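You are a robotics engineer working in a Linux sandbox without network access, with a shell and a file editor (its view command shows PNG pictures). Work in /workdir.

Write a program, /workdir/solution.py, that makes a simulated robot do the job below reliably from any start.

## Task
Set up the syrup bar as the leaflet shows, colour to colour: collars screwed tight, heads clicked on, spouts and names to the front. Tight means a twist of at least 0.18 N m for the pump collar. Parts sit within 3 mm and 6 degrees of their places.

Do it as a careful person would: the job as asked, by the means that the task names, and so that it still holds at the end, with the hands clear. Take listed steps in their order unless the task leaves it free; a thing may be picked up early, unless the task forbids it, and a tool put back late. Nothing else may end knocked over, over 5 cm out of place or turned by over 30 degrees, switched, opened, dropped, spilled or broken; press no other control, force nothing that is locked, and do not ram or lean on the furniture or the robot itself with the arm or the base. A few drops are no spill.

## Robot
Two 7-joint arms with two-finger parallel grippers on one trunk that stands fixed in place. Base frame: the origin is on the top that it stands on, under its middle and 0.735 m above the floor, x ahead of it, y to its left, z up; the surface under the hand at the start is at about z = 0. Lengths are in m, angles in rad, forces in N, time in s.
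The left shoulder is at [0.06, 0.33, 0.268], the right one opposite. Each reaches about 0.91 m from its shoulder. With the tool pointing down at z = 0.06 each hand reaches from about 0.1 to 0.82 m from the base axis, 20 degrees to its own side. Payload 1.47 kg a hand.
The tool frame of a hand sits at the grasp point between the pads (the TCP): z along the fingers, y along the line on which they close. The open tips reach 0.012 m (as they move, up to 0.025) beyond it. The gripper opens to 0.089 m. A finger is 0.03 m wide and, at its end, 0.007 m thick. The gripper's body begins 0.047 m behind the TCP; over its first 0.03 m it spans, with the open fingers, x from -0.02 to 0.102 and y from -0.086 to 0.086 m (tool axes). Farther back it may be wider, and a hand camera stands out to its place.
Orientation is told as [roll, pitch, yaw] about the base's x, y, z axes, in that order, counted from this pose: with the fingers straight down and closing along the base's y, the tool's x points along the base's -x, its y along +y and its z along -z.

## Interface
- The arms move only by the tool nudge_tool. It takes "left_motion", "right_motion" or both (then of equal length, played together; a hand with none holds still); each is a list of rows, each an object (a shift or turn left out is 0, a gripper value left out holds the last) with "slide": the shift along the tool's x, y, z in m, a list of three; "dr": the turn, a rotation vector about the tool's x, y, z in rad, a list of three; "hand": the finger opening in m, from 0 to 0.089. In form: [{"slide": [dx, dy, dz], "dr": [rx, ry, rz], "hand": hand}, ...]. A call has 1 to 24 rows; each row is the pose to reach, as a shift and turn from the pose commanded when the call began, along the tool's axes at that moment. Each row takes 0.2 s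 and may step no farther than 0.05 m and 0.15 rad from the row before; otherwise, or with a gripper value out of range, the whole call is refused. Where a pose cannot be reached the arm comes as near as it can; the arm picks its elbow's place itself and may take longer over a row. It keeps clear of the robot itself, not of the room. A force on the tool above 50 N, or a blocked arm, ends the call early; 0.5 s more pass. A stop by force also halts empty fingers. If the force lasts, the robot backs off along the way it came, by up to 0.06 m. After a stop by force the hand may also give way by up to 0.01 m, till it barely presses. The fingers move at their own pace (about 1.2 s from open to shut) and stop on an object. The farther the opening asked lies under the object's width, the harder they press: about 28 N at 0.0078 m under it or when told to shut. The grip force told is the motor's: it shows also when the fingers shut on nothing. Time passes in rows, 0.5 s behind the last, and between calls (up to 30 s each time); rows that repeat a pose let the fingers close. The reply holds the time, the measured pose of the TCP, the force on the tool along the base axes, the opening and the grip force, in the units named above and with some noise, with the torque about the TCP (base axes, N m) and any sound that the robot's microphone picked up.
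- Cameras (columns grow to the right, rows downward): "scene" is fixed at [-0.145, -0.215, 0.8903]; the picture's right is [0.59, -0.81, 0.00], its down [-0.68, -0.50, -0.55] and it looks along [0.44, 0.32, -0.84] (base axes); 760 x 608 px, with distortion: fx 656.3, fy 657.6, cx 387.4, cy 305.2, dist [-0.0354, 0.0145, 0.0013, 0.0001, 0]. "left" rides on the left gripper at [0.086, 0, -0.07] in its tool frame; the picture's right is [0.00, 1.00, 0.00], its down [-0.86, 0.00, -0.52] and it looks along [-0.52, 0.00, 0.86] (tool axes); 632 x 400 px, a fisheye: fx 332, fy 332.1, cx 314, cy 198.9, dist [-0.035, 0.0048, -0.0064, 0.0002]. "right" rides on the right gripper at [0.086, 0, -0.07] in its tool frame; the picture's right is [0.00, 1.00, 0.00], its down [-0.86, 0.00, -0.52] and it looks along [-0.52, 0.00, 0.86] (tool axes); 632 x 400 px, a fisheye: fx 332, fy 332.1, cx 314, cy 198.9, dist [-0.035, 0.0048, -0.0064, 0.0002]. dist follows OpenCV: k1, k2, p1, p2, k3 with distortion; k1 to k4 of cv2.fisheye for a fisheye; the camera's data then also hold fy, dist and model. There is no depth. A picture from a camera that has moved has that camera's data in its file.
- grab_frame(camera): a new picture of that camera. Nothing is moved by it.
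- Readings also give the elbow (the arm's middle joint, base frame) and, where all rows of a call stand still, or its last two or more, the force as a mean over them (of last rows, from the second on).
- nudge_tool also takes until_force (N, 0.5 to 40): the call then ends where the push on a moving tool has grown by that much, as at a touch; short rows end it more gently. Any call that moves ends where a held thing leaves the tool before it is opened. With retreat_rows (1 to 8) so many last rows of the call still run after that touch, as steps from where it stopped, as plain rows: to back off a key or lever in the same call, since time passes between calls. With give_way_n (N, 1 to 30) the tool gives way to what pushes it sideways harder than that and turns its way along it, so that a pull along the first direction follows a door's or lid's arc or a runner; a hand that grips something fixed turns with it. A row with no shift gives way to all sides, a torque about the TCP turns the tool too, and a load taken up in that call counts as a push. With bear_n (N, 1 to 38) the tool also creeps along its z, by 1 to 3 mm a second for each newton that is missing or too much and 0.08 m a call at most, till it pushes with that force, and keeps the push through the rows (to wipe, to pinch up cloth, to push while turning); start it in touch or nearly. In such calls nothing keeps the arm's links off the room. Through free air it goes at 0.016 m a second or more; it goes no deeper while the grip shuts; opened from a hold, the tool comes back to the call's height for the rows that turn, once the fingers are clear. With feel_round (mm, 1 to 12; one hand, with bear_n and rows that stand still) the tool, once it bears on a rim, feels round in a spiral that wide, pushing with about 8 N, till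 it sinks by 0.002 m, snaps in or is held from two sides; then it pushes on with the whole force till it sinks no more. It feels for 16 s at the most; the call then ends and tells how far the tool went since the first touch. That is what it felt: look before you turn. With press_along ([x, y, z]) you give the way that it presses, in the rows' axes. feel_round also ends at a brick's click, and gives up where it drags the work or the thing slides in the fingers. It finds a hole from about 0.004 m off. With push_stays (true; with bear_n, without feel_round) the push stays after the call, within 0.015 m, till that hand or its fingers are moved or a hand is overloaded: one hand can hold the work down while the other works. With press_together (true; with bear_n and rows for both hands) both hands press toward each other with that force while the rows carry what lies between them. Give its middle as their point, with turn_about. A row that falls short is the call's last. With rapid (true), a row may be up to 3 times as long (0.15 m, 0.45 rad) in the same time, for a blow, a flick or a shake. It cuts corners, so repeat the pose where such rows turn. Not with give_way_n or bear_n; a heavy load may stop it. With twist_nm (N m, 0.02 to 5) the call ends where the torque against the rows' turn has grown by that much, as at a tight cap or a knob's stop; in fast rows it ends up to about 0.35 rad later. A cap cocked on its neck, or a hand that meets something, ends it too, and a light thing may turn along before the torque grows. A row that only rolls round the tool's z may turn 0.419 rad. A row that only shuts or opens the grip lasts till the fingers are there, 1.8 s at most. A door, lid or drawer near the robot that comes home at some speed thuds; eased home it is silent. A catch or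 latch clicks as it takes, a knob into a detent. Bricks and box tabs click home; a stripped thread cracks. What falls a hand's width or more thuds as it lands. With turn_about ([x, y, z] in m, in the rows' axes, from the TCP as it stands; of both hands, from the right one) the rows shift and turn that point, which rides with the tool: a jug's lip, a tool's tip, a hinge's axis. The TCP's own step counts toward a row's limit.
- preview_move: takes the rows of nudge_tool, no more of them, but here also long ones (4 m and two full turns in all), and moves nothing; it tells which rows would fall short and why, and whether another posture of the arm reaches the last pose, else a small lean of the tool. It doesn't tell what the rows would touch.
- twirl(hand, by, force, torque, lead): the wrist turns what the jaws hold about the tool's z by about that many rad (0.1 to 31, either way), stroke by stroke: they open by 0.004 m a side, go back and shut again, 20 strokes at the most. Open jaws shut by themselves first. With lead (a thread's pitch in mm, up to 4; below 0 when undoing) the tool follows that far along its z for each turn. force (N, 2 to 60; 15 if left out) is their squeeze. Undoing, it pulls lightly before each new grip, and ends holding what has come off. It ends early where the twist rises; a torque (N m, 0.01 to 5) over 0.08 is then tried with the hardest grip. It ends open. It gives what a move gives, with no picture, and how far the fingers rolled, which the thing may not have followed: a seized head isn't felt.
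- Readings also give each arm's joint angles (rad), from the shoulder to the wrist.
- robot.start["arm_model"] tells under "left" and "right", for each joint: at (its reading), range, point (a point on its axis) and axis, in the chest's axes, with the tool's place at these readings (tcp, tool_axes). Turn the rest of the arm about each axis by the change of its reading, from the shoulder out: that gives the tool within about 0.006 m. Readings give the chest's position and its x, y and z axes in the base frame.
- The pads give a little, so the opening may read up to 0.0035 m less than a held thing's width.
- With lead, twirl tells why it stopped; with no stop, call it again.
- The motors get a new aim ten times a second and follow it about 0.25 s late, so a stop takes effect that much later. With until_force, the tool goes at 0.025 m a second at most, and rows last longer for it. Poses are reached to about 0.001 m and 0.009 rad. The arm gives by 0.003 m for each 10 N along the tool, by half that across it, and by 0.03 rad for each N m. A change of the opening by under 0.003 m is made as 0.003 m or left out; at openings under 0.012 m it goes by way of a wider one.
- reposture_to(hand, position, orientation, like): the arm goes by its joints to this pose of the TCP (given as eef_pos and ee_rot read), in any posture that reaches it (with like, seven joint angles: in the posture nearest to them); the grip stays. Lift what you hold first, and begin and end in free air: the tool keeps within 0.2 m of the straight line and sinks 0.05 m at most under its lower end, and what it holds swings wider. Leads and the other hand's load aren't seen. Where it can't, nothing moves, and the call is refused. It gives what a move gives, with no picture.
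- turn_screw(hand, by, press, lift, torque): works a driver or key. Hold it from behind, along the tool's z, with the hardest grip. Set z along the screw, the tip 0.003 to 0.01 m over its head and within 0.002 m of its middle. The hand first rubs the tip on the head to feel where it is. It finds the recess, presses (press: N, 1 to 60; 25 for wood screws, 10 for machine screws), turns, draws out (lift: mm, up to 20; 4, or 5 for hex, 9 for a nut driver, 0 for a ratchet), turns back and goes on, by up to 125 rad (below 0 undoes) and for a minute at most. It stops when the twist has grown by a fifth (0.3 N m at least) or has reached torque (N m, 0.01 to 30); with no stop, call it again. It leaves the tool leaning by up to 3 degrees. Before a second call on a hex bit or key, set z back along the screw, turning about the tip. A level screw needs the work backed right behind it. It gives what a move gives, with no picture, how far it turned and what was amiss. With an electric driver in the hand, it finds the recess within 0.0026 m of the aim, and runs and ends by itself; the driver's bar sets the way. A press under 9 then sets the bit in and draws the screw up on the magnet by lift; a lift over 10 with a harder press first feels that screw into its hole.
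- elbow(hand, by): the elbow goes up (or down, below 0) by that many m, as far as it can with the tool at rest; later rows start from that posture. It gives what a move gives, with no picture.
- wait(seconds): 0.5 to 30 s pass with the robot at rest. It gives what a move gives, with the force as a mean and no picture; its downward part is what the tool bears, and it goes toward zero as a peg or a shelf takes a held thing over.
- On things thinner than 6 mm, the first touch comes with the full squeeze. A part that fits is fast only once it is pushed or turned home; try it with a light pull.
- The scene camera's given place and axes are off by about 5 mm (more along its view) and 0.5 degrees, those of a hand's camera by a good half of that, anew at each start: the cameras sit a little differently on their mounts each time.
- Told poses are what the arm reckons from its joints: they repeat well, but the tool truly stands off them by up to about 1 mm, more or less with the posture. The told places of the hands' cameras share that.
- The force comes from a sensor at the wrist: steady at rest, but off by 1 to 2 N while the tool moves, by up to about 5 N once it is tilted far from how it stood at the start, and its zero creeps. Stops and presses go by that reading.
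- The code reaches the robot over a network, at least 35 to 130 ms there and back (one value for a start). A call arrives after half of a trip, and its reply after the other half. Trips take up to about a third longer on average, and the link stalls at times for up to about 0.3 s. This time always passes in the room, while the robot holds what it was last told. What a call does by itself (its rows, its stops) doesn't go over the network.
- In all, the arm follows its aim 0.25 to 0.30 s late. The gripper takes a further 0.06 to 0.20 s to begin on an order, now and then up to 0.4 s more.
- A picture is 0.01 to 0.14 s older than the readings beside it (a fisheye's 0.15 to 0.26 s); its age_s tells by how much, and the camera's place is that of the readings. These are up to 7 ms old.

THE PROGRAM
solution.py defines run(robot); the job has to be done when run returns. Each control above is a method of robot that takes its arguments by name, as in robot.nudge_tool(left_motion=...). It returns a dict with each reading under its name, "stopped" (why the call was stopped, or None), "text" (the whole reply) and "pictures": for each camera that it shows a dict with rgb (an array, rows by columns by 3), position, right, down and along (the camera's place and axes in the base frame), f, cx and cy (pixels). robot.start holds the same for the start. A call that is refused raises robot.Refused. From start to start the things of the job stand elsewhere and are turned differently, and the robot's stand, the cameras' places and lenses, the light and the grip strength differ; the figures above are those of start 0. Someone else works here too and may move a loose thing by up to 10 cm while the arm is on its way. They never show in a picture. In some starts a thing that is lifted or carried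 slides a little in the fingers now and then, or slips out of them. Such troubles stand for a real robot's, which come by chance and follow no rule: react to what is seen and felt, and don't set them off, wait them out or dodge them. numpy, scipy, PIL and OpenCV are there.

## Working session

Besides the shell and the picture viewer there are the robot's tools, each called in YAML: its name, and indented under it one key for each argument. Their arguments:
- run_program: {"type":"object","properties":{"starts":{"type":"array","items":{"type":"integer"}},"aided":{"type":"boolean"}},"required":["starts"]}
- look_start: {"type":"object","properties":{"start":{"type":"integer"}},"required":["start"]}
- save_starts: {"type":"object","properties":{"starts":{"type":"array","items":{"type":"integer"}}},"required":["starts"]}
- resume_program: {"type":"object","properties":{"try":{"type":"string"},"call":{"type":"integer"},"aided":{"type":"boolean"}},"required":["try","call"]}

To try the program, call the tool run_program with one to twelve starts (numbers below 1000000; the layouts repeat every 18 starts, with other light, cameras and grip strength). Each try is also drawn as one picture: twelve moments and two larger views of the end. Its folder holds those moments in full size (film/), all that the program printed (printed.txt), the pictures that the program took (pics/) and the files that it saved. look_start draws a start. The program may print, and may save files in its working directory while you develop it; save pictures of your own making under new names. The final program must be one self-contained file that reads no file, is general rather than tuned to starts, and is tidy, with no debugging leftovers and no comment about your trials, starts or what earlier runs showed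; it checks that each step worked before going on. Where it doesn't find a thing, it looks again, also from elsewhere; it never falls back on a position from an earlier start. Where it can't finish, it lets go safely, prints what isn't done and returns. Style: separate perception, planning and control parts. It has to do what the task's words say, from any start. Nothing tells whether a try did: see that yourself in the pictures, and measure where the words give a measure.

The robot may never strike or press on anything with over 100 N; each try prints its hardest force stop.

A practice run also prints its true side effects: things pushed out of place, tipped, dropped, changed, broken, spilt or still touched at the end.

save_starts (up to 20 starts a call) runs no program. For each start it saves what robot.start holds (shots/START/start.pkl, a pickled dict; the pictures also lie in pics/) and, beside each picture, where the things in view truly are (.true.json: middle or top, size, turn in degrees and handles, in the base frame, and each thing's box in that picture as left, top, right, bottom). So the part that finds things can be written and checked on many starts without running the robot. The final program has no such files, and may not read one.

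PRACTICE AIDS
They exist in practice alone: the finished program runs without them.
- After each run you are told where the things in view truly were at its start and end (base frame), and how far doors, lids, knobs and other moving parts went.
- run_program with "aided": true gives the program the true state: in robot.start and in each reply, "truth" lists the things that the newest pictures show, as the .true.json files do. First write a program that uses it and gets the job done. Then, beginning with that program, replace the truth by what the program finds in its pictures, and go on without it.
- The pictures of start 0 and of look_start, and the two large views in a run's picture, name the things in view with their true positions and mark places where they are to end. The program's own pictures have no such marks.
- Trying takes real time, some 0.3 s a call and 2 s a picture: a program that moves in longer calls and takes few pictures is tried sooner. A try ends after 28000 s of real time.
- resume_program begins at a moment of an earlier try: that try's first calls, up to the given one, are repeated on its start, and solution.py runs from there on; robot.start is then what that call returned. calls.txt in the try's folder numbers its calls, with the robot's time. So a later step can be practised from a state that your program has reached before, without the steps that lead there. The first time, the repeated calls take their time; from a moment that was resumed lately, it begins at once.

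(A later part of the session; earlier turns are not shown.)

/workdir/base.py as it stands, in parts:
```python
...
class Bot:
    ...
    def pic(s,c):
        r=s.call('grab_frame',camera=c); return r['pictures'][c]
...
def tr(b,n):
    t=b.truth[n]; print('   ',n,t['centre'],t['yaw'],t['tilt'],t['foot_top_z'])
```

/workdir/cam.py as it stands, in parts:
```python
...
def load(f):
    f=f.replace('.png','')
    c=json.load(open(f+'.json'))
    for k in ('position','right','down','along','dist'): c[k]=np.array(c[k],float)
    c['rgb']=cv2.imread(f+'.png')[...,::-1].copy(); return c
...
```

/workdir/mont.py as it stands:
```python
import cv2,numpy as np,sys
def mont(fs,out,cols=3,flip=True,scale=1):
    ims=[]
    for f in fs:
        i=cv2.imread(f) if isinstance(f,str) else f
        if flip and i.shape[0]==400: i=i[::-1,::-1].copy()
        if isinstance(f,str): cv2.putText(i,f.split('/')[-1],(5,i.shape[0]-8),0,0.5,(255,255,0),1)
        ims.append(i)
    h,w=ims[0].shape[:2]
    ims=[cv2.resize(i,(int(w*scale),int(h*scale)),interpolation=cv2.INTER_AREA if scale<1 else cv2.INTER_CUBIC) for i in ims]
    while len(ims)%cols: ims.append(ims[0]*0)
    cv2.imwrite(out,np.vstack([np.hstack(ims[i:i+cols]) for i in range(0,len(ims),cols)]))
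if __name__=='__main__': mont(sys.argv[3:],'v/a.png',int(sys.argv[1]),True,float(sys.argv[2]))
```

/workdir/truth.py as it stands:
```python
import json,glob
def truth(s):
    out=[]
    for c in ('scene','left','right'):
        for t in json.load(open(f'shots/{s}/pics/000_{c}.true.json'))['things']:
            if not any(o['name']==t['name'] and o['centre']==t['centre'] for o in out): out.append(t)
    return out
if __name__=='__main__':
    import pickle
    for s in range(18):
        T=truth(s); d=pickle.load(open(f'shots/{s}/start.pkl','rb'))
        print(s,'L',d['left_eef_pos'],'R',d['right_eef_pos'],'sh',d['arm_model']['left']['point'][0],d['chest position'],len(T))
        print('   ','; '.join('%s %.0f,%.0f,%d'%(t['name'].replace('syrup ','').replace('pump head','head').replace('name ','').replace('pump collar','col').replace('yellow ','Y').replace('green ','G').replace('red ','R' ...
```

View /workdir/v/a.png

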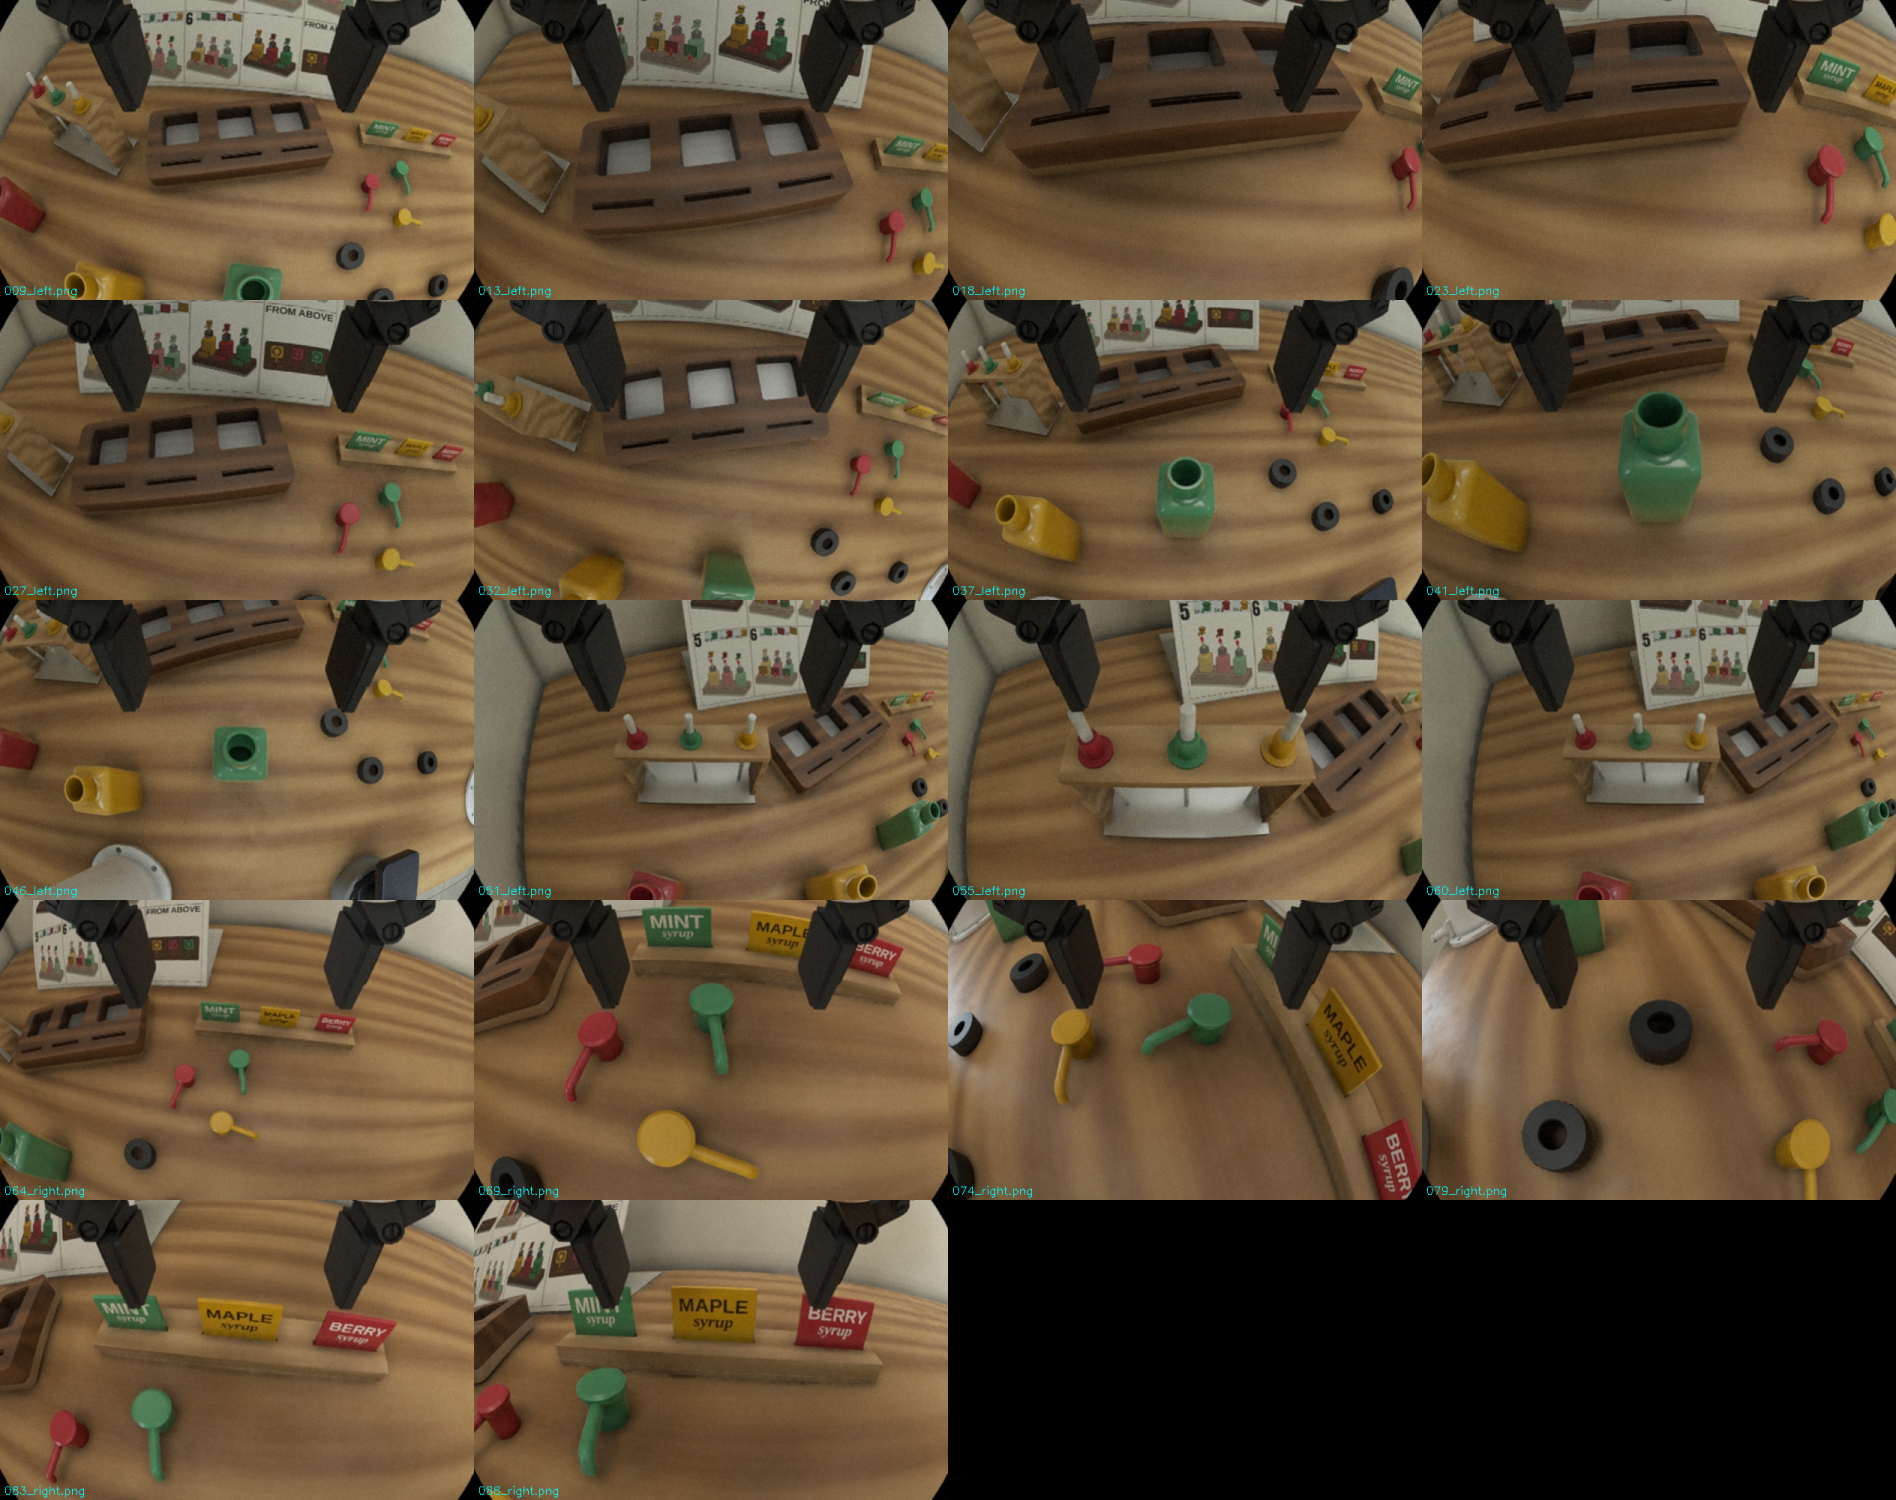

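```bash
mkdir -p /workdir/src && cd /workdir && cat > src/a_geometry.py <<'E'
"""Sets up the syrup bar: bottles, pumps, collars, heads and name cards go into the caddy."""
import itertools

import cv2
import numpy as np
from scipy.spatial.transform import Rotation

# ======================================================================================
# Geometry: poses are 4 x 4 matrices, things are sets of rounded prisms
# ======================================================================================

UP = np.array([0.0, 0.0, 1.0])
TOOL_DOWN = np.diag([-1.0, 1.0, -1.0])


def pose_of(position=(0, 0, 0), turn=(0, 0, 0)):
    """A pose from a position and either a rotation vector or a rotation matrix."""
    pose = np.eye(4)
    pose[:3, :3] = turn if np.ndim(turn) == 2 else cv2.Rodrigues(np.array(turn, float))[0]
    pose[:3, 3] = position
    return pose


def flat_pose(x, y, yaw, z=0.0):
    return pose_of((x, y, z), (0, 0, yaw))


def shifted(pose, shift):
    return pose_of(shift) @ pose


def raised(pose, height):
    return shifted(pose, height * UP)


def inverse(pose):
    return pose_of(-pose[:3, 3] @ pose[:3, :3], pose[:3, :3].T)


def carry(pose, points):
    return np.asarray(points, float) @ pose[:3, :3].T + pose[:3, 3]


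def turn_of(pose):
    return Rotation.from_matrix(pose[..., :3, :3]).as_rotvec()


def yaw_of(pose):
    return np.arctan2(pose[1, 0], pose[0, 0])


def tilt_of(pose):
    return np.arccos(np.clip(pose[2, 2], -1, 1))


def wrap(angle, period=2 * np.pi):
    return (angle + period / 2) % period - period / 2


def length(vectors):
    return np.linalg.norm(vectors, axis=-1)


def unit(vectors):
    return vectors / (length(vectors)[..., None] + 1e-12)


def apart(a, b):
    return length(a[:3, 3] - b[:3, 3])


class Solid:
    """A prism with rounded corners along the z of its frame. Painted ones are looked for."""

    def __init__(self, paint, size, frame, corner=0.0, bevel=(0.0, 0.0)):
        self.paint, self.frame, self.corner = paint, frame, corner
        self.half = np.array(size) / 2
        arcs = np.linspace(0, np.pi / 2, 8 if corner else 1)
        angles = np.concatenate([arcs + k * np.pi / 2 for k in range(4)])
        signs = np.repeat([[1, 1], [-1, 1], [-1, -1], [1, -1]], len(arcs), axis=0)
        ring = (signs * (self.half[:2] - corner)
                + corner * np.column_stack([np.cos(angles), np.sin(angles)]))
        layers = [np.column_stack([ring * (1 - edge * (1 - np.cos(a)) / self.half[:2]),
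                                   np.full(len(ring), end * (self.half[2] - edge * (1 - np.sin(a))))])
                  for end, edge in zip((-1, 1), bevel)
                  for a in np.linspace(0, np.pi / 2, 4 if edge else 1)]
        self.corners = carry(frame, np.vstack(layers))


def block(paint, width, depth, bottom, top, at=(0, 0), **rounding):
    return Solid(paint, (width, depth, top - bottom), pose_of((*at, (bottom + top) / 2)), **rounding)


def disc(paint, diameter, bottom, top, at=(0, 0), **rounding):
    return block(paint, diameter, diameter, bottom, top, at, corner=diameter / 2, **rounding)


def rod(paint, diameter, start, end, **rounding):
    start, end = np.array(start, float), np.array(end, float)
    turn = Rotation.align_vectors([unit(end - start)], [UP])[0].as_matrix()
    return Solid(paint, (diameter, diameter, length(end - start)), pose_of((start + end) / 2, turn),
                 corner=diameter / 2, **rounding)


class Obstacles:
    """Many solids in the base frame, packed for distance and line-of-sight queries."""

    SIDES = np.array([[np.cos(a), np.sin(a), 0] for a in np.arange(8) * np.pi / 8] + [UP])

    def __init__(self, placed):
        """placed: pairs of a solid and the pose of its thing."""
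        frames = np.array([pose @ solid.frame for solid, pose in placed]).reshape(-1, 4, 4)
        self.solids = [solid for solid, _ in placed]
        self.middle, self.axes = frames[:, :3, 3], frames[:, :3, :3]
        self.half = np.array([solid.half for solid in self.solids]).reshape(-1, 3)
        self.corner = np.array([solid.corner for solid in self.solids])

    def distance(self, points):
        """Signed distance from each of the points to the nearest solid."""
        flat = points.reshape(-1, 3)
        nearest = np.full(len(flat), 1.0)
        for middle, axes, half, corner in zip(self.middle, self.axes, self.half, self.corner):
            offset = flat - middle
            near = np.flatnonzero(np.einsum('ij,ij->i', offset, offset) < (length(half) + 0.11) ** 2)
            over = np.abs(offset[near] @ axes) - half + [corner, corner, 0]
            side = length(np.maximum(over[:, :2], 0)) + np.minimum(over[:, :2].max(1), 0) - corner
            both = np.column_stack([side, over[:, 2]])
            gap = length(np.maximum(both, 0)) + np.minimum(both.max(1), 0)
            nearest[near] = np.minimum(nearest[near], gap)
        return nearest.reshape(points.shape[:-1])

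    def entries(self, eye, points):
        """For each line of sight and solid: where it enters (1 is at the point), or inf."""
        rays = points - eye
        entry = np.full((len(points), len(self.solids)), np.inf)
        offset = self.middle - eye
        along = unit(rays) @ offset.T
        ray, k = np.nonzero(length(offset) ** 2 - np.maximum(along, 0) ** 2 < length(self.half) ** 2)
        rounded = self.corner[k, None] * (np.abs(self.SIDES[:, :2]).sum(1) - length(self.SIDES[:, :2]))
        reach = self.half[k] @ np.abs(self.SIDES).T - rounded
        start = np.einsum('ni,nij->nj', -offset[k], self.axes[k]) @ self.SIDES.T
        pace = np.einsum('ni,nij->nj', rays[ray], self.axes[k]) @ self.SIDES.T + 1e-12
        near, far = (-reach - start) / pace, (reach - start) / pace
        first, last = np.minimum(near, far).max(1), np.maximum(near, far).min(1)
        hit = (first < last) & (last > 0)
        entry[ray[hit], k[hit]] = first[hit]
        return entry
E
cat > src/b_shapes.py <<'E'


# ======================================================================================
# The things of the job. Each frame has z up and the thing's front towards -y.
# ======================================================================================

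COLOURS = ('yellow', 'red', 'green')
PLACES = (-0.08, 0.0, 0.08)          # along the caddy, left to right as seen from its front
POCKET_Y, POCKET_FLOOR = 0.0175, 0.014
SLOT_Y, SLOT_FLOOR = -0.0385, 0.024
CADDY_TOP = 0.04
PUMP_PITCH, CARD_PITCH = 0.062, 0.08
RACK_TOP, HOLDER_FLOOR = 0.12, 0.005
LEAFLET_SIZE, LEAFLET_LEAN = (0.42, 0.297), 0.42


def shape_of(kind, paint):
    """The solids of a kind of thing. Parts have their origin where they bear on their seat."""
    if kind == 'bottle':
        return [block(paint, 0.05, 0.05, 0, 0.1, corner=0.007, bevel=(0.002, 0.007)),
                disc(paint, 0.028, 0.099, 0.122)]
    if kind == 'pump':
        return [disc(paint, 0.026, 0, 0.003), disc(paint, 0.015, 0.003, 0.018),
                disc('white', 0.008, 0.018, 0.044), disc(paint, 0.018, -0.024, 0),
                disc(None, 0.006, -0.108, -0.024)]
    if kind == 'collar':
        return [disc('black', 0.037, 0, 0.018)]
    if kind == 'head':
        return [disc(paint, 0.022, 0, 0.02), disc(paint, 0.026, 0.02, 0.024),
                rod(paint, 0.0075, (0, -0.009, 0.017), (0, -0.038, 0.016)),
                rod(paint, 0.006, (0, -0.037, 0.0165), (0, -0.043, 0.009))]
    if kind == 'card':
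        return [block(paint, 0.052, 0.003, 0, 0.046)]
    if kind == 'caddy':
        return [block('walnut', 0.256, 0.114, 0.008, CADDY_TOP, corner=0.012),
                block(None, 0.256, 0.114, 0, 0.008, corner=0.012)]
    if kind == 'rack':
        return [block(None, 0.18, 0.04, 0.11, RACK_TOP), block(None, 0.18, 0.06, 0, 0.004),
                block(None, 0.01, 0.04, 0, 0.11, (-0.085, 0)), block(None, 0.01, 0.04, 0, 0.11, (0.085, 0))]
    if kind == 'holder':
        return [block(None, 0.24, 0.024, 0, 0.02)]
    if kind == 'leaflet':
        width, height = LEAFLET_SIZE
        sheet = pose_of(turn=(-LEAFLET_LEAN, 0, 0)) @ pose_of((0, 0.002, height / 2))
        return [Solid('white', (width, 0.004, height), sheet)]
    return [block(None, 3.0, 0.2, 0, 2.0, (0, 0.1))]


class Thing:
    """Something in the room and where it is believed to be."""

    def __init__(self, kind, colour=None, pose=None):
        self.kind, self.colour, self.pose = kind, colour, pose
        self.solids = shape_of(kind, colour)

    def __str__(self):
        return f'{self.colour} {self.kind}' if self.colour else self.kind

    def placed(self):
        return [] if self.pose is None else [(solid, self.pose) for solid in self.solids]
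E
cat > dev.py <<'E'
import glob,json,pickle,sys,time
from mont import mont
def lib(*names):
    g={}
    for f in sorted(glob.glob('/workdir/src/*.py')):
        if not names or f.split('/')[-1][0] in names: exec(compile(open(f).read(),f,'exec'),g)
    return g
def picture(f):
    import cv2
    f=f.replace('.png',''); c=json.load(open(f+'.json')); c['rgb']=cv2.imread(f+'.png')[...,::-1].copy(); return c
E
python3 - <<'E'
import pickle
d=pickle.load(open('/workdir/shots/0/start.pkl','rb')); print(list(d)); print({k:(v if k!='rgb' else v.shape) for k,v in d['pictures']['left'].items()})
E
python3 - <<'E'
import cv2,numpy as np
f=['runs/003_start3/pics/069_right.png','runs/009_start16/pics/221_right.png','runs/003_start3/pics/013_left.png','runs/008_start16/pics/125_right.png']
b=[(230,90,160,130),(240,60,170,200),(240,130,170,160),(240,60,170,200)]
o=[]
for n,(x,y,w,h) in zip(f,b):
    i=cv2.imread('/workdir/'+n)[::-1,::-1][y:y+200,x:x+170]; i=np.clip(255*(i/255.)**.75,0,255).astype(np.uint8); o.append(cv2.resize(i,None,fx=4,fy=4,interpolation=cv2.INTER_NEAREST))
cv2.imwrite('/workdir/v/a.png',np.vstack([np.hstack(o[:2]),np.hstack(o[2:])]))
E
```

```text
['stopped', 'text', 'time', 'left_eef_pos', 'left_ee_rot', 'left_wrist_force', 'left_ft_torque', 'left_finger_gap', 'left_grip_force', 'left_joint angles', 'left_elbow', 'right_eef_pos', 'right_ee_rot', 'right_wrist_force', 'right_ft_torque', 'right_finger_gap', 'right_grip_force', 'right_joint angles', 'right_elbow', 'chest position', 'chest axes', 'pictures', 'arm_model']
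{'position': array([0.3376, 0.1807, 0.3674]), 'right': array([-2.4e-03,  1.0e+00,  6.0e-04]), 'down': array([0.8572, 0.0018, 0.515 ]), 'along': array([ 0.515 ,  0.0018, -0.8572]), 'f': 332.0, 'cx': 314.0, 'cy': 198.9, 'fy': 332.1, 'dist': array([-0.035 ,  0.0048, -0.0064,  0.0002]), 'model': 'fisheye', 'age_s': 0.215, 'rgb': (400, 632, 3)}
```

View /workdir/v/a.png

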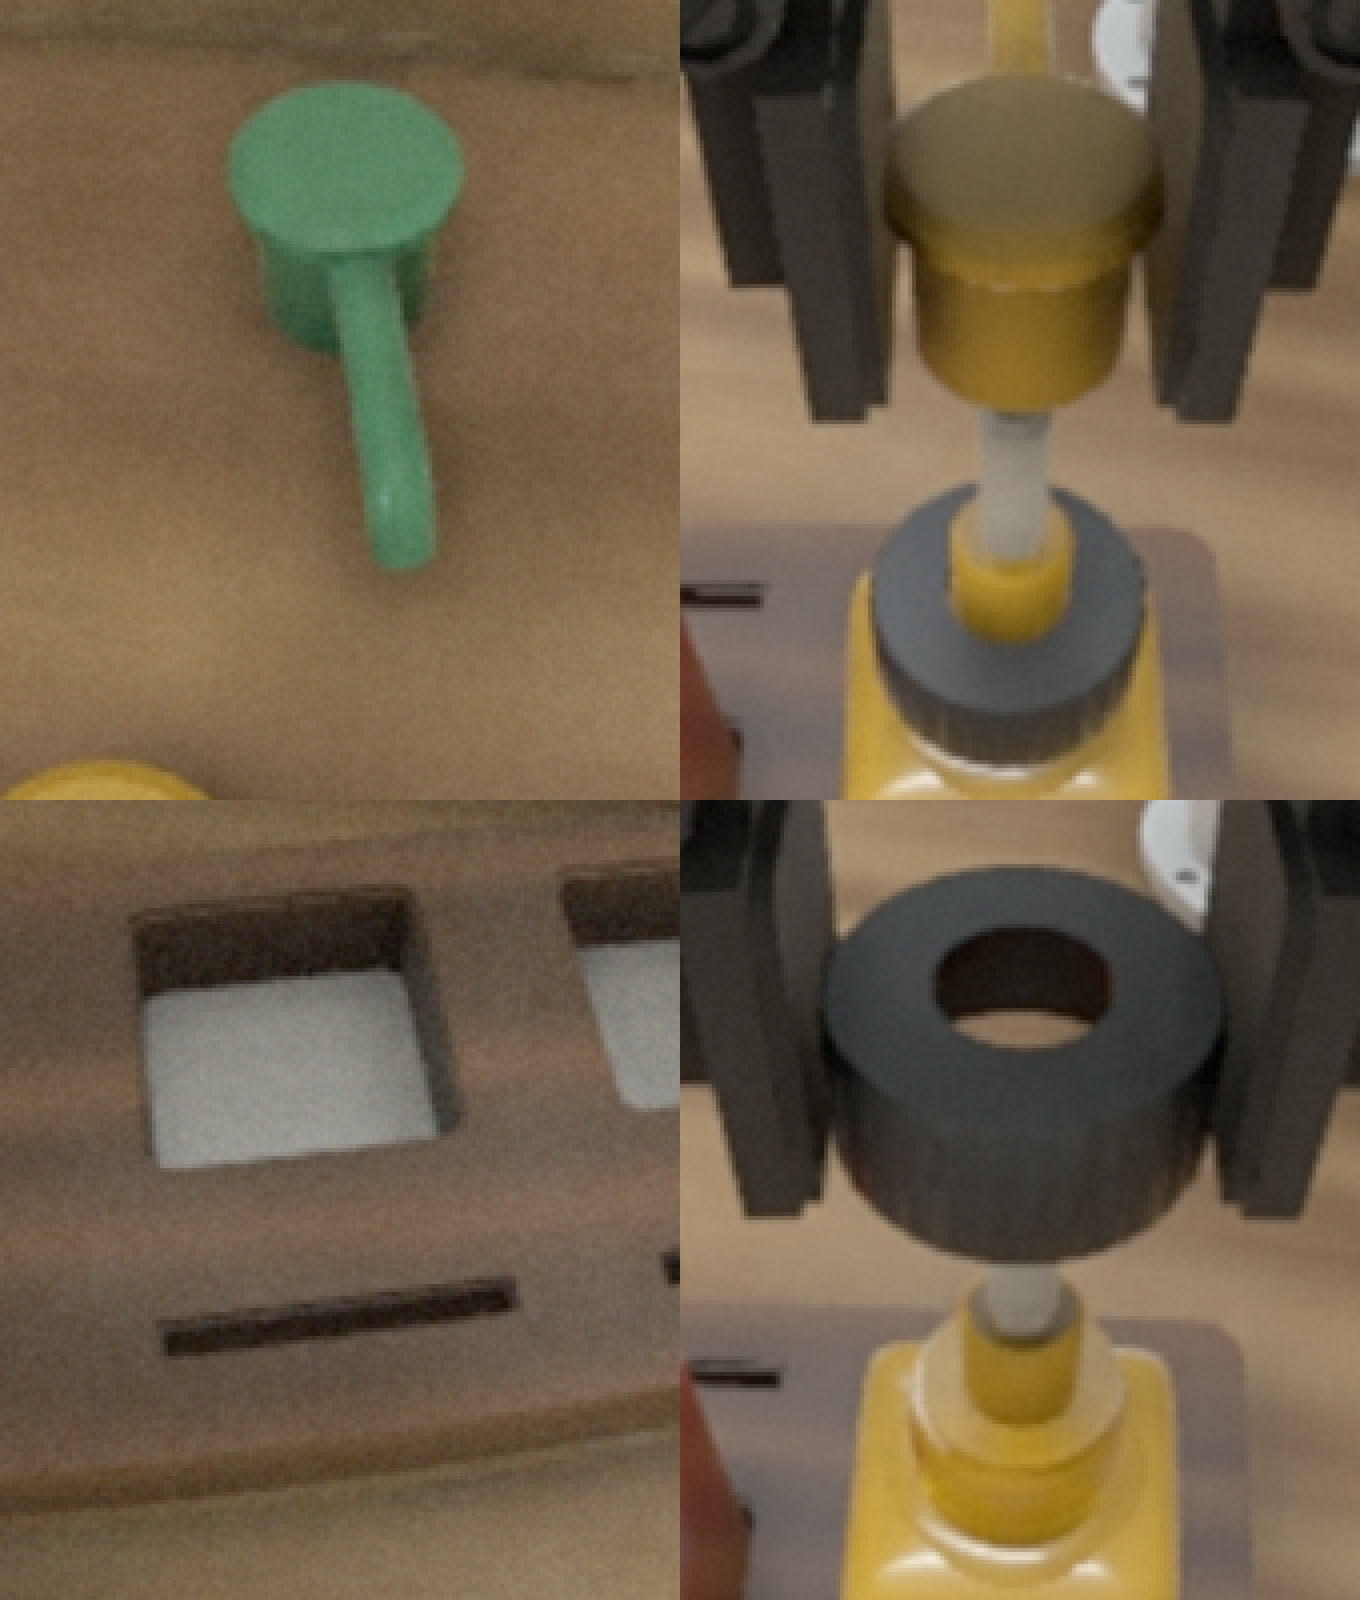

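```bash
cd /workdir && python3 - <<'E'
s=open('src/b_shapes.py').read()
old=s[s.index("    if kind == 'caddy':"):s.index("    if kind == 'rack':")]
new='''    if kind == 'caddy':
        def wall(left, right, front, back, corner=0.0):
            return block('walnut', right - left, back - front, POCKET_FLOOR - 0.006, CADDY_TOP,
                         ((left + right) / 2, (front + back) / 2), corner=corner, bevel=(0, 0.001))
        front, back = POCKET_Y - POCKET / 2, POCKET_Y + POCKET / 2
        return [block(None, 0.256, 0.114, 0, 0.008, corner=0.011),
                block(None, 0.215, POCKET + 0.004, 0.008, POCKET_FLOOR, (0, POCKET_Y)),
                wall(-0.118, 0.118, -0.057, front), wall(-0.118, 0.118, back, 0.057),
                wall(-0.128, -0.08 - POCKET / 2, -0.057, 0.057, 0.011),
                wall(0.08 + POCKET / 2, 0.128, -0.057, 0.057, 0.011),
                wall(POCKET / 2 - 0.08, -POCKET / 2, -0.02, 0.05), wall(POCKET / 2, 0.08 - POCKET / 2, -0.02, 0.05),
                *[block('shade', 0.055, 0.006, CADDY_TOP, CADDY_TOP + 0.0002, (x, SLOT_Y)) for x in PLACES]]
'''
s=s.replace(old,new).replace("POCKET_Y, POCKET_FLOOR = 0.0175, 0.014","POCKET, POCKET_Y, POCKET_FLOOR = 0.052, 0.0175, 0.014")
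open('src/b_shapes.py','w').write(s)
E
cat > src/c_arm.py <<'E'


# ======================================================================================
# The robot's body: kinematics, and balls that cover it
# ======================================================================================

SIDES = ('left', 'right')
MIRROR = {'left': -1, 'right': 1}
SHOULDER = {'left': np.array([0.06, 0.33, 0.268]), 'right': np.array([0.06, -0.33, 0.268])}
LINK_STEPS = np.array([[0, 0, 0], [0, 0, 0], [0, 0, 0.293], [0.0525, 0, 0], [-0.0775, 0, 0.3425],
                       [0, 0, 0], [-0.076, 0, 0.097], [0, 0, 0.1498]])
JOINT_RANGE = np.array([[-3.054, -2.02, -3.054, -0.05, -3.054, -1.658, -3.054],
                        [3.054, 2.06, 3.054, 3.159, 3.054, 3.107, 3.054]])
TOOL = 8
WIDE_OPEN = 0.089

# link, x, y, z, radius
LINK_BALLS = np.array([
    (0, 0, 0, -.245, .06), (0, 0, 0, -.19, .055), (0, 0, 0, -.14, .052),
    (1, 0, 0, -.09, .05), (1, 0, 0, -.04, .05), (1, 0, 0, 0, .052), (1, 0, .035, 0, .052),
    (2, 0, .08, 0, .056), (2, 0, .08, .06, .048), (2, 0, .06, .115, .052), (2, 0, 0, .125, .052),
    (2, 0, 0, .17, .05),
    (3, 0, 0, -.07, .05), (3, .005, 0, -.02, .05), (3, .0525, .005, 0, .05), (3, .0525, -.04, 0, .048),
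    (4, 0, -.085, 0, .052), (4, -.03, -.085, .045, .045), (4, -.06, -.075, .085, .048),
    (4, -.0775, 0, .1, .05), (4, -.0775, -.03, .09, .05), (4, -.0775, 0, .16, .048),
    (5, 0, 0, -.14, .046), (5, 0, -.04, -.11, .03), (5, 0, -.075, -.075, .028), (5, 0, -.075, 0, .04),
    (5, 0, -.075, -.04, .03),
    (6, 0, -.025, 0, .042), (6, 0, .015, 0, .046), (6, -.076, 0, -.015, .046), (6, -.076, 0, .035, .044),
    (6, -.076, 0, .075, .042),
    (8, 0, 0, -.14, .04), (8, 0, .018, -.095, .04), (8, 0, -.018, -.095, .04),
    (8, .086, 0, -.07, .022), (8, .055, 0, -.095, .015)])
MAST_BALLS = np.array([(0, 0, .025, .052), (.04, 0, .075, .035), (-.05, 0, .075, .035), (-.125, .01, .8, .075)]
                      + [(-.16 * t, 0, .09 + .63 * t, .028) for t in np.linspace(0, 1, 16)])


def joint_turn(axis, angles):
    """Rotation matrices about y (axis 1) or z (axis 2)."""
    a, b = (2, 0) if axis == 1 else (0, 1)
    turn = np.zeros(np.shape(angles) + (3, 3))
    turn[..., axis, axis] = 1
    turn[..., a, a] = turn[..., b, b] = np.cos(angles)
    turn[..., b, a] = np.sin(angles)
    turn[..., a, b] = -turn[..., b, a]
    return turn


def link_frames(side, joints):
    """Origins and axes of the base, the seven links and the tool, for any array of postures."""
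    joints = np.asarray(joints, float)
    origins = [np.broadcast_to(SHOULDER[side], joints.shape[:-1] + (3,))]
    axes = [np.broadcast_to(np.eye(3), joints.shape[:-1] + (3, 3))]
    for i in range(7):
        origins.append(origins[-1] + axes[-1] @ LINK_STEPS[i])
        axes.append(axes[-1] @ (joint_turn(1, joints[..., i]) if i % 2
                                else joint_turn(2, MIRROR[side] * joints[..., i])))
    origins.append(origins[-1] + axes[-1] @ LINK_STEPS[7])
    axes.append(axes[-1] * [-1, -1, 1])
    return np.stack(origins, -2), np.stack(axes, -3)


def tool_at(side, joints):
    origins, axes = link_frames(side, joints)
    return pose_of(origins[TOOL], axes[TOOL])


def fingertip(gap):
    """How far the fingers reach beyond the tool's origin."""
    return np.interp(gap, [0, 0.037, 0.052, 0.07, WIDE_OPEN], [0.025, 0.0245, 0.0225, 0.0185, 0.012])


def finger_solids(gap):
    """The fingers and their knuckles in the tool's frame."""
    tip = fingertip(gap)
    return [block('finger', width, thick, tip - back, tip - front, (0, sign * (gap / 2 + inset + thick / 2)))
            for sign in (-1, 1)
            for width, inset, thick, back, front in ((0.03, 0, 0.008, 0.045, 0), (0.03, 0.002, 0.014, 0.06, 0.02),
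                                                     (0.03, 0.002, 0.034, 0.085, 0.045))]


def arm_balls(side, joints, extra=()):
    """Middles and radii of the balls that cover an arm, and of extra ones that ride on its tool."""
    balls = np.vstack([LINK_BALLS * [1, 1, MIRROR[side], 1, 1], *[(TOOL, *ball) for ball in extra]])
    origins, axes = link_frames(side, joints)
    links = balls[:, 0].astype(int)
    return origins[..., links, :] + (axes[..., links, :, :] @ balls[:, 1:4, None])[..., 0], balls[:, 4]
E
cat > src/d_vision.py <<'E'


# ======================================================================================
# Perception: pictures, outlines of models in them, fits and searches
# ======================================================================================

def ramp(values, low, high):
    return np.clip((values - low) / (high - low), 0, 1)


# How much a pixel looks like a paint, from its logarithmic red/green, green/blue and brightness
# relative to the wood of the table.
PAINTS = {
    'red': lambda rg, gb, light: ramp(rg - 0.25 * np.maximum(gb, 0), 0.12, 0.28),
    'green': lambda rg, gb, light: ramp(np.minimum(0.75 * gb, 0) - rg, 0.14, 0.32),
    'yellow': lambda rg, gb, light: ramp(gb - 1.5 * np.maximum(np.abs(rg) - 0.17, 0), 0.1, 0.3),
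    'black': lambda rg, gb, light: ramp(-gb, 0.14, 0.28) * ramp(-light, 0.05, 0.35),
    'white': lambda rg, gb, light: ramp(-gb, 0.1, 0.22) * ramp(light, -0.6, -0.3) * ramp(-np.abs(rg + 0.2), -0.3, -0.2),
    'wood': lambda rg, gb, light: ramp(-np.hypot(1.5 * rg, gb), -0.25, -0.12),
    'walnut': lambda rg, gb, light: 2.5 * np.clip(0.5 * rg - light, -0.5, 1.2),
    'shade': lambda rg, gb, light: -2.5 * light,
}


class View:
    """A picture, its camera, and the parts of the robot that may hide things in it."""

    def __init__(self, picture, mount, robot_solids):
        self.told = pose_of(picture['position'],
                            Rotation.from_matrix(np.column_stack(
                                [picture['right'], picture['down'], picture['along']])).as_matrix())
        self.mount, self.robot_solids = mount, robot_solids
        self.fisheye = picture.get('model') == 'fisheye'
        self.focal = np.array([picture['f'], picture.get('fy', picture['f'])])
        self.centre = np.array([picture['cx'], picture['cy']])
        self.dist = np.array(picture.get('dist', np.zeros(5)), float)
        self.rgb = cv2.GaussianBlur(np.asarray(picture['rgb'], np.float32), (0, 0), 0.7)
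        self.size = np.array(self.rgb.shape[1::-1])
        logs = np.log(self.rgb + 8)
        tones = np.dstack([logs[..., 0] - logs[..., 1], logs[..., 1] - logs[..., 2], logs[..., 1]])
        self.tones = tones - self.wood_tone(tones[::3, ::3].reshape(-1, 3))
        self.maps = {}

    @staticmethod
    def wood_tone(tones):
        wood = np.array([0.26, 0.37, 4.75], np.float32)
        for width in (0.16, 0.12, 0.1):
            near = tones[(length(tones[:, :2] - wood[:2]) < width) & (tones[:, 2] > 4.0)]
            if len(near) > 300:
                wood = np.median(near, axis=0)
        return wood

    @property
    def pose(self):
        return self.told @ self.mount

    def paint(self, name):
        if name not in self.maps:
            self.maps[name] = PAINTS[name](*np.moveaxis(self.tones, 2, 0)).astype(np.float32)
        return self.maps[name]

    def project(self, points):
        """Pixels of points; those behind or far beside the camera land well outside the picture."""
        pose, k = self.pose, self.dist
        local = (points - pose[:3, 3]) @ pose[:3, :3]
        radius = length(local[..., :2])[..., None] + 1e-12
        angle = np.arctan2(radius, local[..., 2:])
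        if self.fisheye:
            t = angle ** 2
            flat = local[..., :2] / radius * angle * (1 + t * (k[0] + t * (k[1] + t * (k[2] + t * k[3]))))
        else:
            flat = local[..., :2] / radius * np.tan(np.minimum(angle, 1.0))
            t = (flat ** 2).sum(-1, keepdims=True)
            flat = (flat * (1 + t * (k[0] + t * (k[1] + t * k[4])) + 2 * (flat @ k[[3, 2]])[..., None])
                    + t * k[[3, 2]])
        return self.centre + self.focal * np.where(angle < 1.05, flat, 3.0)

    def on_level(self, pixels, height):
        """Where the lines of sight of pixels meet a level plane."""
        undistort = cv2.fisheye.undistortPoints if self.fisheye else cv2.undistortPoints
        flat = undistort(((pixels - self.centre) / self.focal).reshape(-1, 1, 2), np.eye(3), self.dist)[:, 0]
        rays = np.column_stack([flat, np.ones(len(flat))]) @ self.pose[:3, :3].T
        return self.pose[:3, 3] + rays * (height - self.pose[2, 3]) / np.minimum(rays[:, 2:], -1e-3)

    def shows(self, pixels):
        return np.all((pixels > 3) & (pixels < self.size - 4), axis=-1)

    def sample(self, image, pixels):
        """Values of an image at a two-dimensional array of pixels."""
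        return cv2.remap(image, pixels.astype(np.float32), None, cv2.INTER_LINEAR, borderMode=cv2.BORDER_REPLICATE)


class Outline:
    """The points of a thing's silhouette that should show as edges in a view."""

    def __init__(self, thing, pose, view, scenery, spacing=3.0, above=-1.0):
        eye = view.pose[:3, 3]
        traces = [(solid, *self.trace(carry(pose, solid.corners), eye, spacing / view.focal[0]))
                  for solid in thing.solids if solid.paint]
        points = np.vstack([trace[1] for trace in traces])
        outward = np.vstack([trace[2] for trace in traces])
        paints = np.concatenate([[solid.paint] * len(trace) for solid, trace, _ in traces])
        pixel = length(points - eye)[:, None] / view.focal[0]
        own = Obstacles([(solid, pose) for solid in thing.solids])
        free = self.unhidden(own, eye, points + 1.5 * pixel * outward, paints) & (points[:, 2] > above)
        self.whole = max(free.sum(), 1)
        free &= view.shows(view.project(points))
        for step in (0.0, 3.0):
            free[free] = self.unhidden(scenery, eye, (points + step * pixel * outward)[free], paints[free])
        self.view, self.points, self.paints = view, points[free], paints[free]
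        self.pixels = view.project(self.points)
        self.slopes = np.stack([view.project(self.points + 1e-4 * axis) - self.pixels
                                for axis in np.eye(3)], -1) / 1e-4
        tangents = np.einsum('nij,nj->ni', self.slopes, np.cross(self.points - eye, outward[free]))
        self.normals = unit(tangents[:, ::-1] * [1, -1])

    @staticmethod
    def trace(corners, eye, spacing):
        """Points round a convex body as seen from the eye, and the way out from it at each."""
        ahead = unit(corners.mean(0) - eye)
        across = unit(np.cross(ahead, [0.1, 0.9, 0.4]))
        local = (corners - eye) @ np.column_stack([across, np.cross(ahead, across), ahead])
        flat = local[:, :2] / np.maximum(local[:, 2:], 0.01)
        ring = corners[cv2.convexHull(flat.astype(np.float32), returnPoints=False)[:, 0]]
        ring = np.vstack([ring, ring[:1]])
        rays = unit(ring - eye)
        run = np.concatenate([[0], np.cumsum(length(np.diff(rays, axis=0)))])
        count = int(np.clip(run[-1] / spacing, 8, 150))
        marks = (np.arange(count) + 0.5) * run[-1] / count
        side = np.searchsorted(run, marks) - 1
        points = np.column_stack([np.interp(marks, run, ring[:, i]) for i in range(3)])
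        return points, unit(np.cross(rays[side + 1], rays[side]))

    @staticmethod
    def unhidden(obstacles, eye, points, paints):
        """Nothing stands before the points, and what lies behind them has another paint."""
        if not obstacles.solids:
            return np.ones(len(points), bool)
        entry = obstacles.entries(eye, points)
        first = entry.min(1)
        behind = np.array([str(solid.paint) for solid in obstacles.solids])[entry.argmin(1)]
        alike = (behind == paints) | (behind == 'finger') & (paints == 'black')
        return np.isinf(first) | ((1 - first) * length(points - eye) < 0.004) & ~alike

    def contrast(self, pixels, width=2.0):
        """How much more each point's paint shows inside than outside; pixels is (points, tries, 2)."""
        result = np.zeros(pixels.shape[:2])
        for name in set(self.paints):
            mine, image = self.paints == name, self.view.paint(name)
            step = width * self.normals[mine, None]
            result[mine] = self.view.sample(image, pixels[mine] - step) - self.view.sample(image, pixels[mine] + step)
        return np.clip(result, -0.5, 1)

    def edges(self, reach):
        """How far out from each point its edge lies in the picture (pixels), and how clearly."""
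        steps = np.arange(-reach - 1, reach + 1.25, 0.5)
        line = self.pixels[:, None] + steps[:, None] * self.normals[:, None]
        tangents = self.normals[:, None, ::-1] * [1, -1]
        colours = sum(self.view.sample(self.view.rgb, line + k * tangents) for k in (-1, 0, 1)) / 3
        change = length(colours[:, 2:] - colours[:, :-2])
        peaks = (change[:, 1:-1] >= change[:, :-2]) & (change[:, 1:-1] > change[:, 2:])
        clear = (ramp(change[:, 1:-1] / (length(colours[:, 2:-2]) + 30), 0.01, 0.07)
                 * np.maximum(self.contrast(line[:, 2:-2]), 0) * peaks)
        best = (clear * change[:, 1:-1] ** 0.5 * np.exp(-0.5 * (steps[2:-2] / reach) ** 2)).argmax(1)
        rows = np.arange(len(best))
        before, top, after = (change[rows, best + k] for k in range(3))
        between = (after - before) / np.maximum(2 * (2 * top - before - after), 1e-6)
        return steps[best + 2] + 0.5 * np.clip(between, -0.5, 0.5), clear[rows, best]

    def effect(self, frame):
        """Pixels that the points move outward for shifts along and turns about the axes of a frame."""
        pull = np.einsum('ni,nij->nj', self.normals, self.slopes)
        return np.hstack([pull @ frame[:3, :3], np.cross(self.points - frame[:3, 3], pull) @ frame[:3, :3]])
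E
cat > dv.py <<'E'
from dev import *
import numpy as np, cv2
globals().update(lib())
def finger_scene(pic,gap):
    if pic['model']!='fisheye': return []
    v=View(pic,np.eye(4),[]); c=np.sqrt(1-.5155**2)
    cam=pose_of((.086,0,-.07),np.column_stack([[0,1,0],[-c,0,-.5155],[-.5155,0,c]]))
    T=v.told@inverse(cam); return [(s,T) for s in finger_solids(gap)]
def mk(f,mount=None,gap=.089):
    p=picture(f); v=View(p,np.eye(4) if mount is None else mount,finger_scene(p,gap)); v.name=f.split('/')[-1]; v.raw=p['rgb']; return v
def draw(view,things,scale=3,box=None,reach=3,others=(),fingers=False,gamma=.75):
    im=np.clip(255*(view.raw[...,::-1]/255.)**gamma,0,255).astype(np.uint8); im=cv2.resize(im,None,fx=scale,fy=scale,interpolation=cv2.INTER_CUBIC)
    allp=[]
    for t in things:
        sc=Obstacles(view.robot_solids+[p for o in list(things)+list(others) if o is not t for p in o.placed()])
        o=Outline(t,t.pose,view,sc)
        if not len(o.points): continue
        d,w=o.edges(reach); allp.append(o.pixels)
        for p,n,di,wi in zip(o.pixels,o.normals,d,w):
            a=((p+.5)*scale-.5); cv2.circle(im,tuple((a*8).astype(int)),8,(255,255,0),-1,cv2.LINE_AA,3)
            if wi>.2: b=((p+di*n+.5)*scale-.5); cv2.circle(im,tuple((b*8).astype(int)),8,(255,0,255),-1,cv2.LINE_AA,3)
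    if fingers:
        for s,T in view.robot_solids:
            P,_=Outline.trace(carry(T,s.corners),view.pose[:3,3],.005); cv2.polylines(im,[((view.project(P)+.5)*scale).astype(np.int32)],True,(0,255,0),1)
    if box:
        c=np.vstack(allp).mean(0)*scale if allp else (0,0); x=int(np.clip(c[0]-box/2,0,im.shape[1]-box)); y=int(np.clip(c[1]-box/2,0,im.shape[0]-box)); im=im[y:y+box,x:x+box]
    im=im[::-1,::-1].copy() if view.fisheye else im.copy()
    cv2.putText(im,getattr(view,'name',''),(4,14),0,.45,(255,255,255),1); return im
def from_truth(t):
    n=t['name']; col=n.split()[0] if n.split()[0] in COLOURS else None
    kind={'bottle':'bottle','pump':'pump','collar':'collar','head':'head','card':'card','caddy':'caddy'}[n.split()[-1]]
    a=np.radians(t['yaw']); c=np.array(t['centre']); z=t['foot_top_z'][0]+(0.108 if kind=='pump' else 0)
    T=flat_pose(c[0],c[1],a,z)
    if kind=='head': T=T@pose_of((0,.016,0))
    return Thing(kind,col,T)
E
cat > e1.py <<'E'
from dv import *
from truth import truth
T=[from_truth(t) for t in truth(3)]
t0=time.time()
mont([draw(mk(f'runs/003_start3/pics/{n}'),T,1.5,fingers=True) for n in ('013_left','041_left','055_left','074_right')],'v/a.png',2,False)
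print(time.time()-t0)
E
python3 e1.py
```

```text
0.39377284049987793
```

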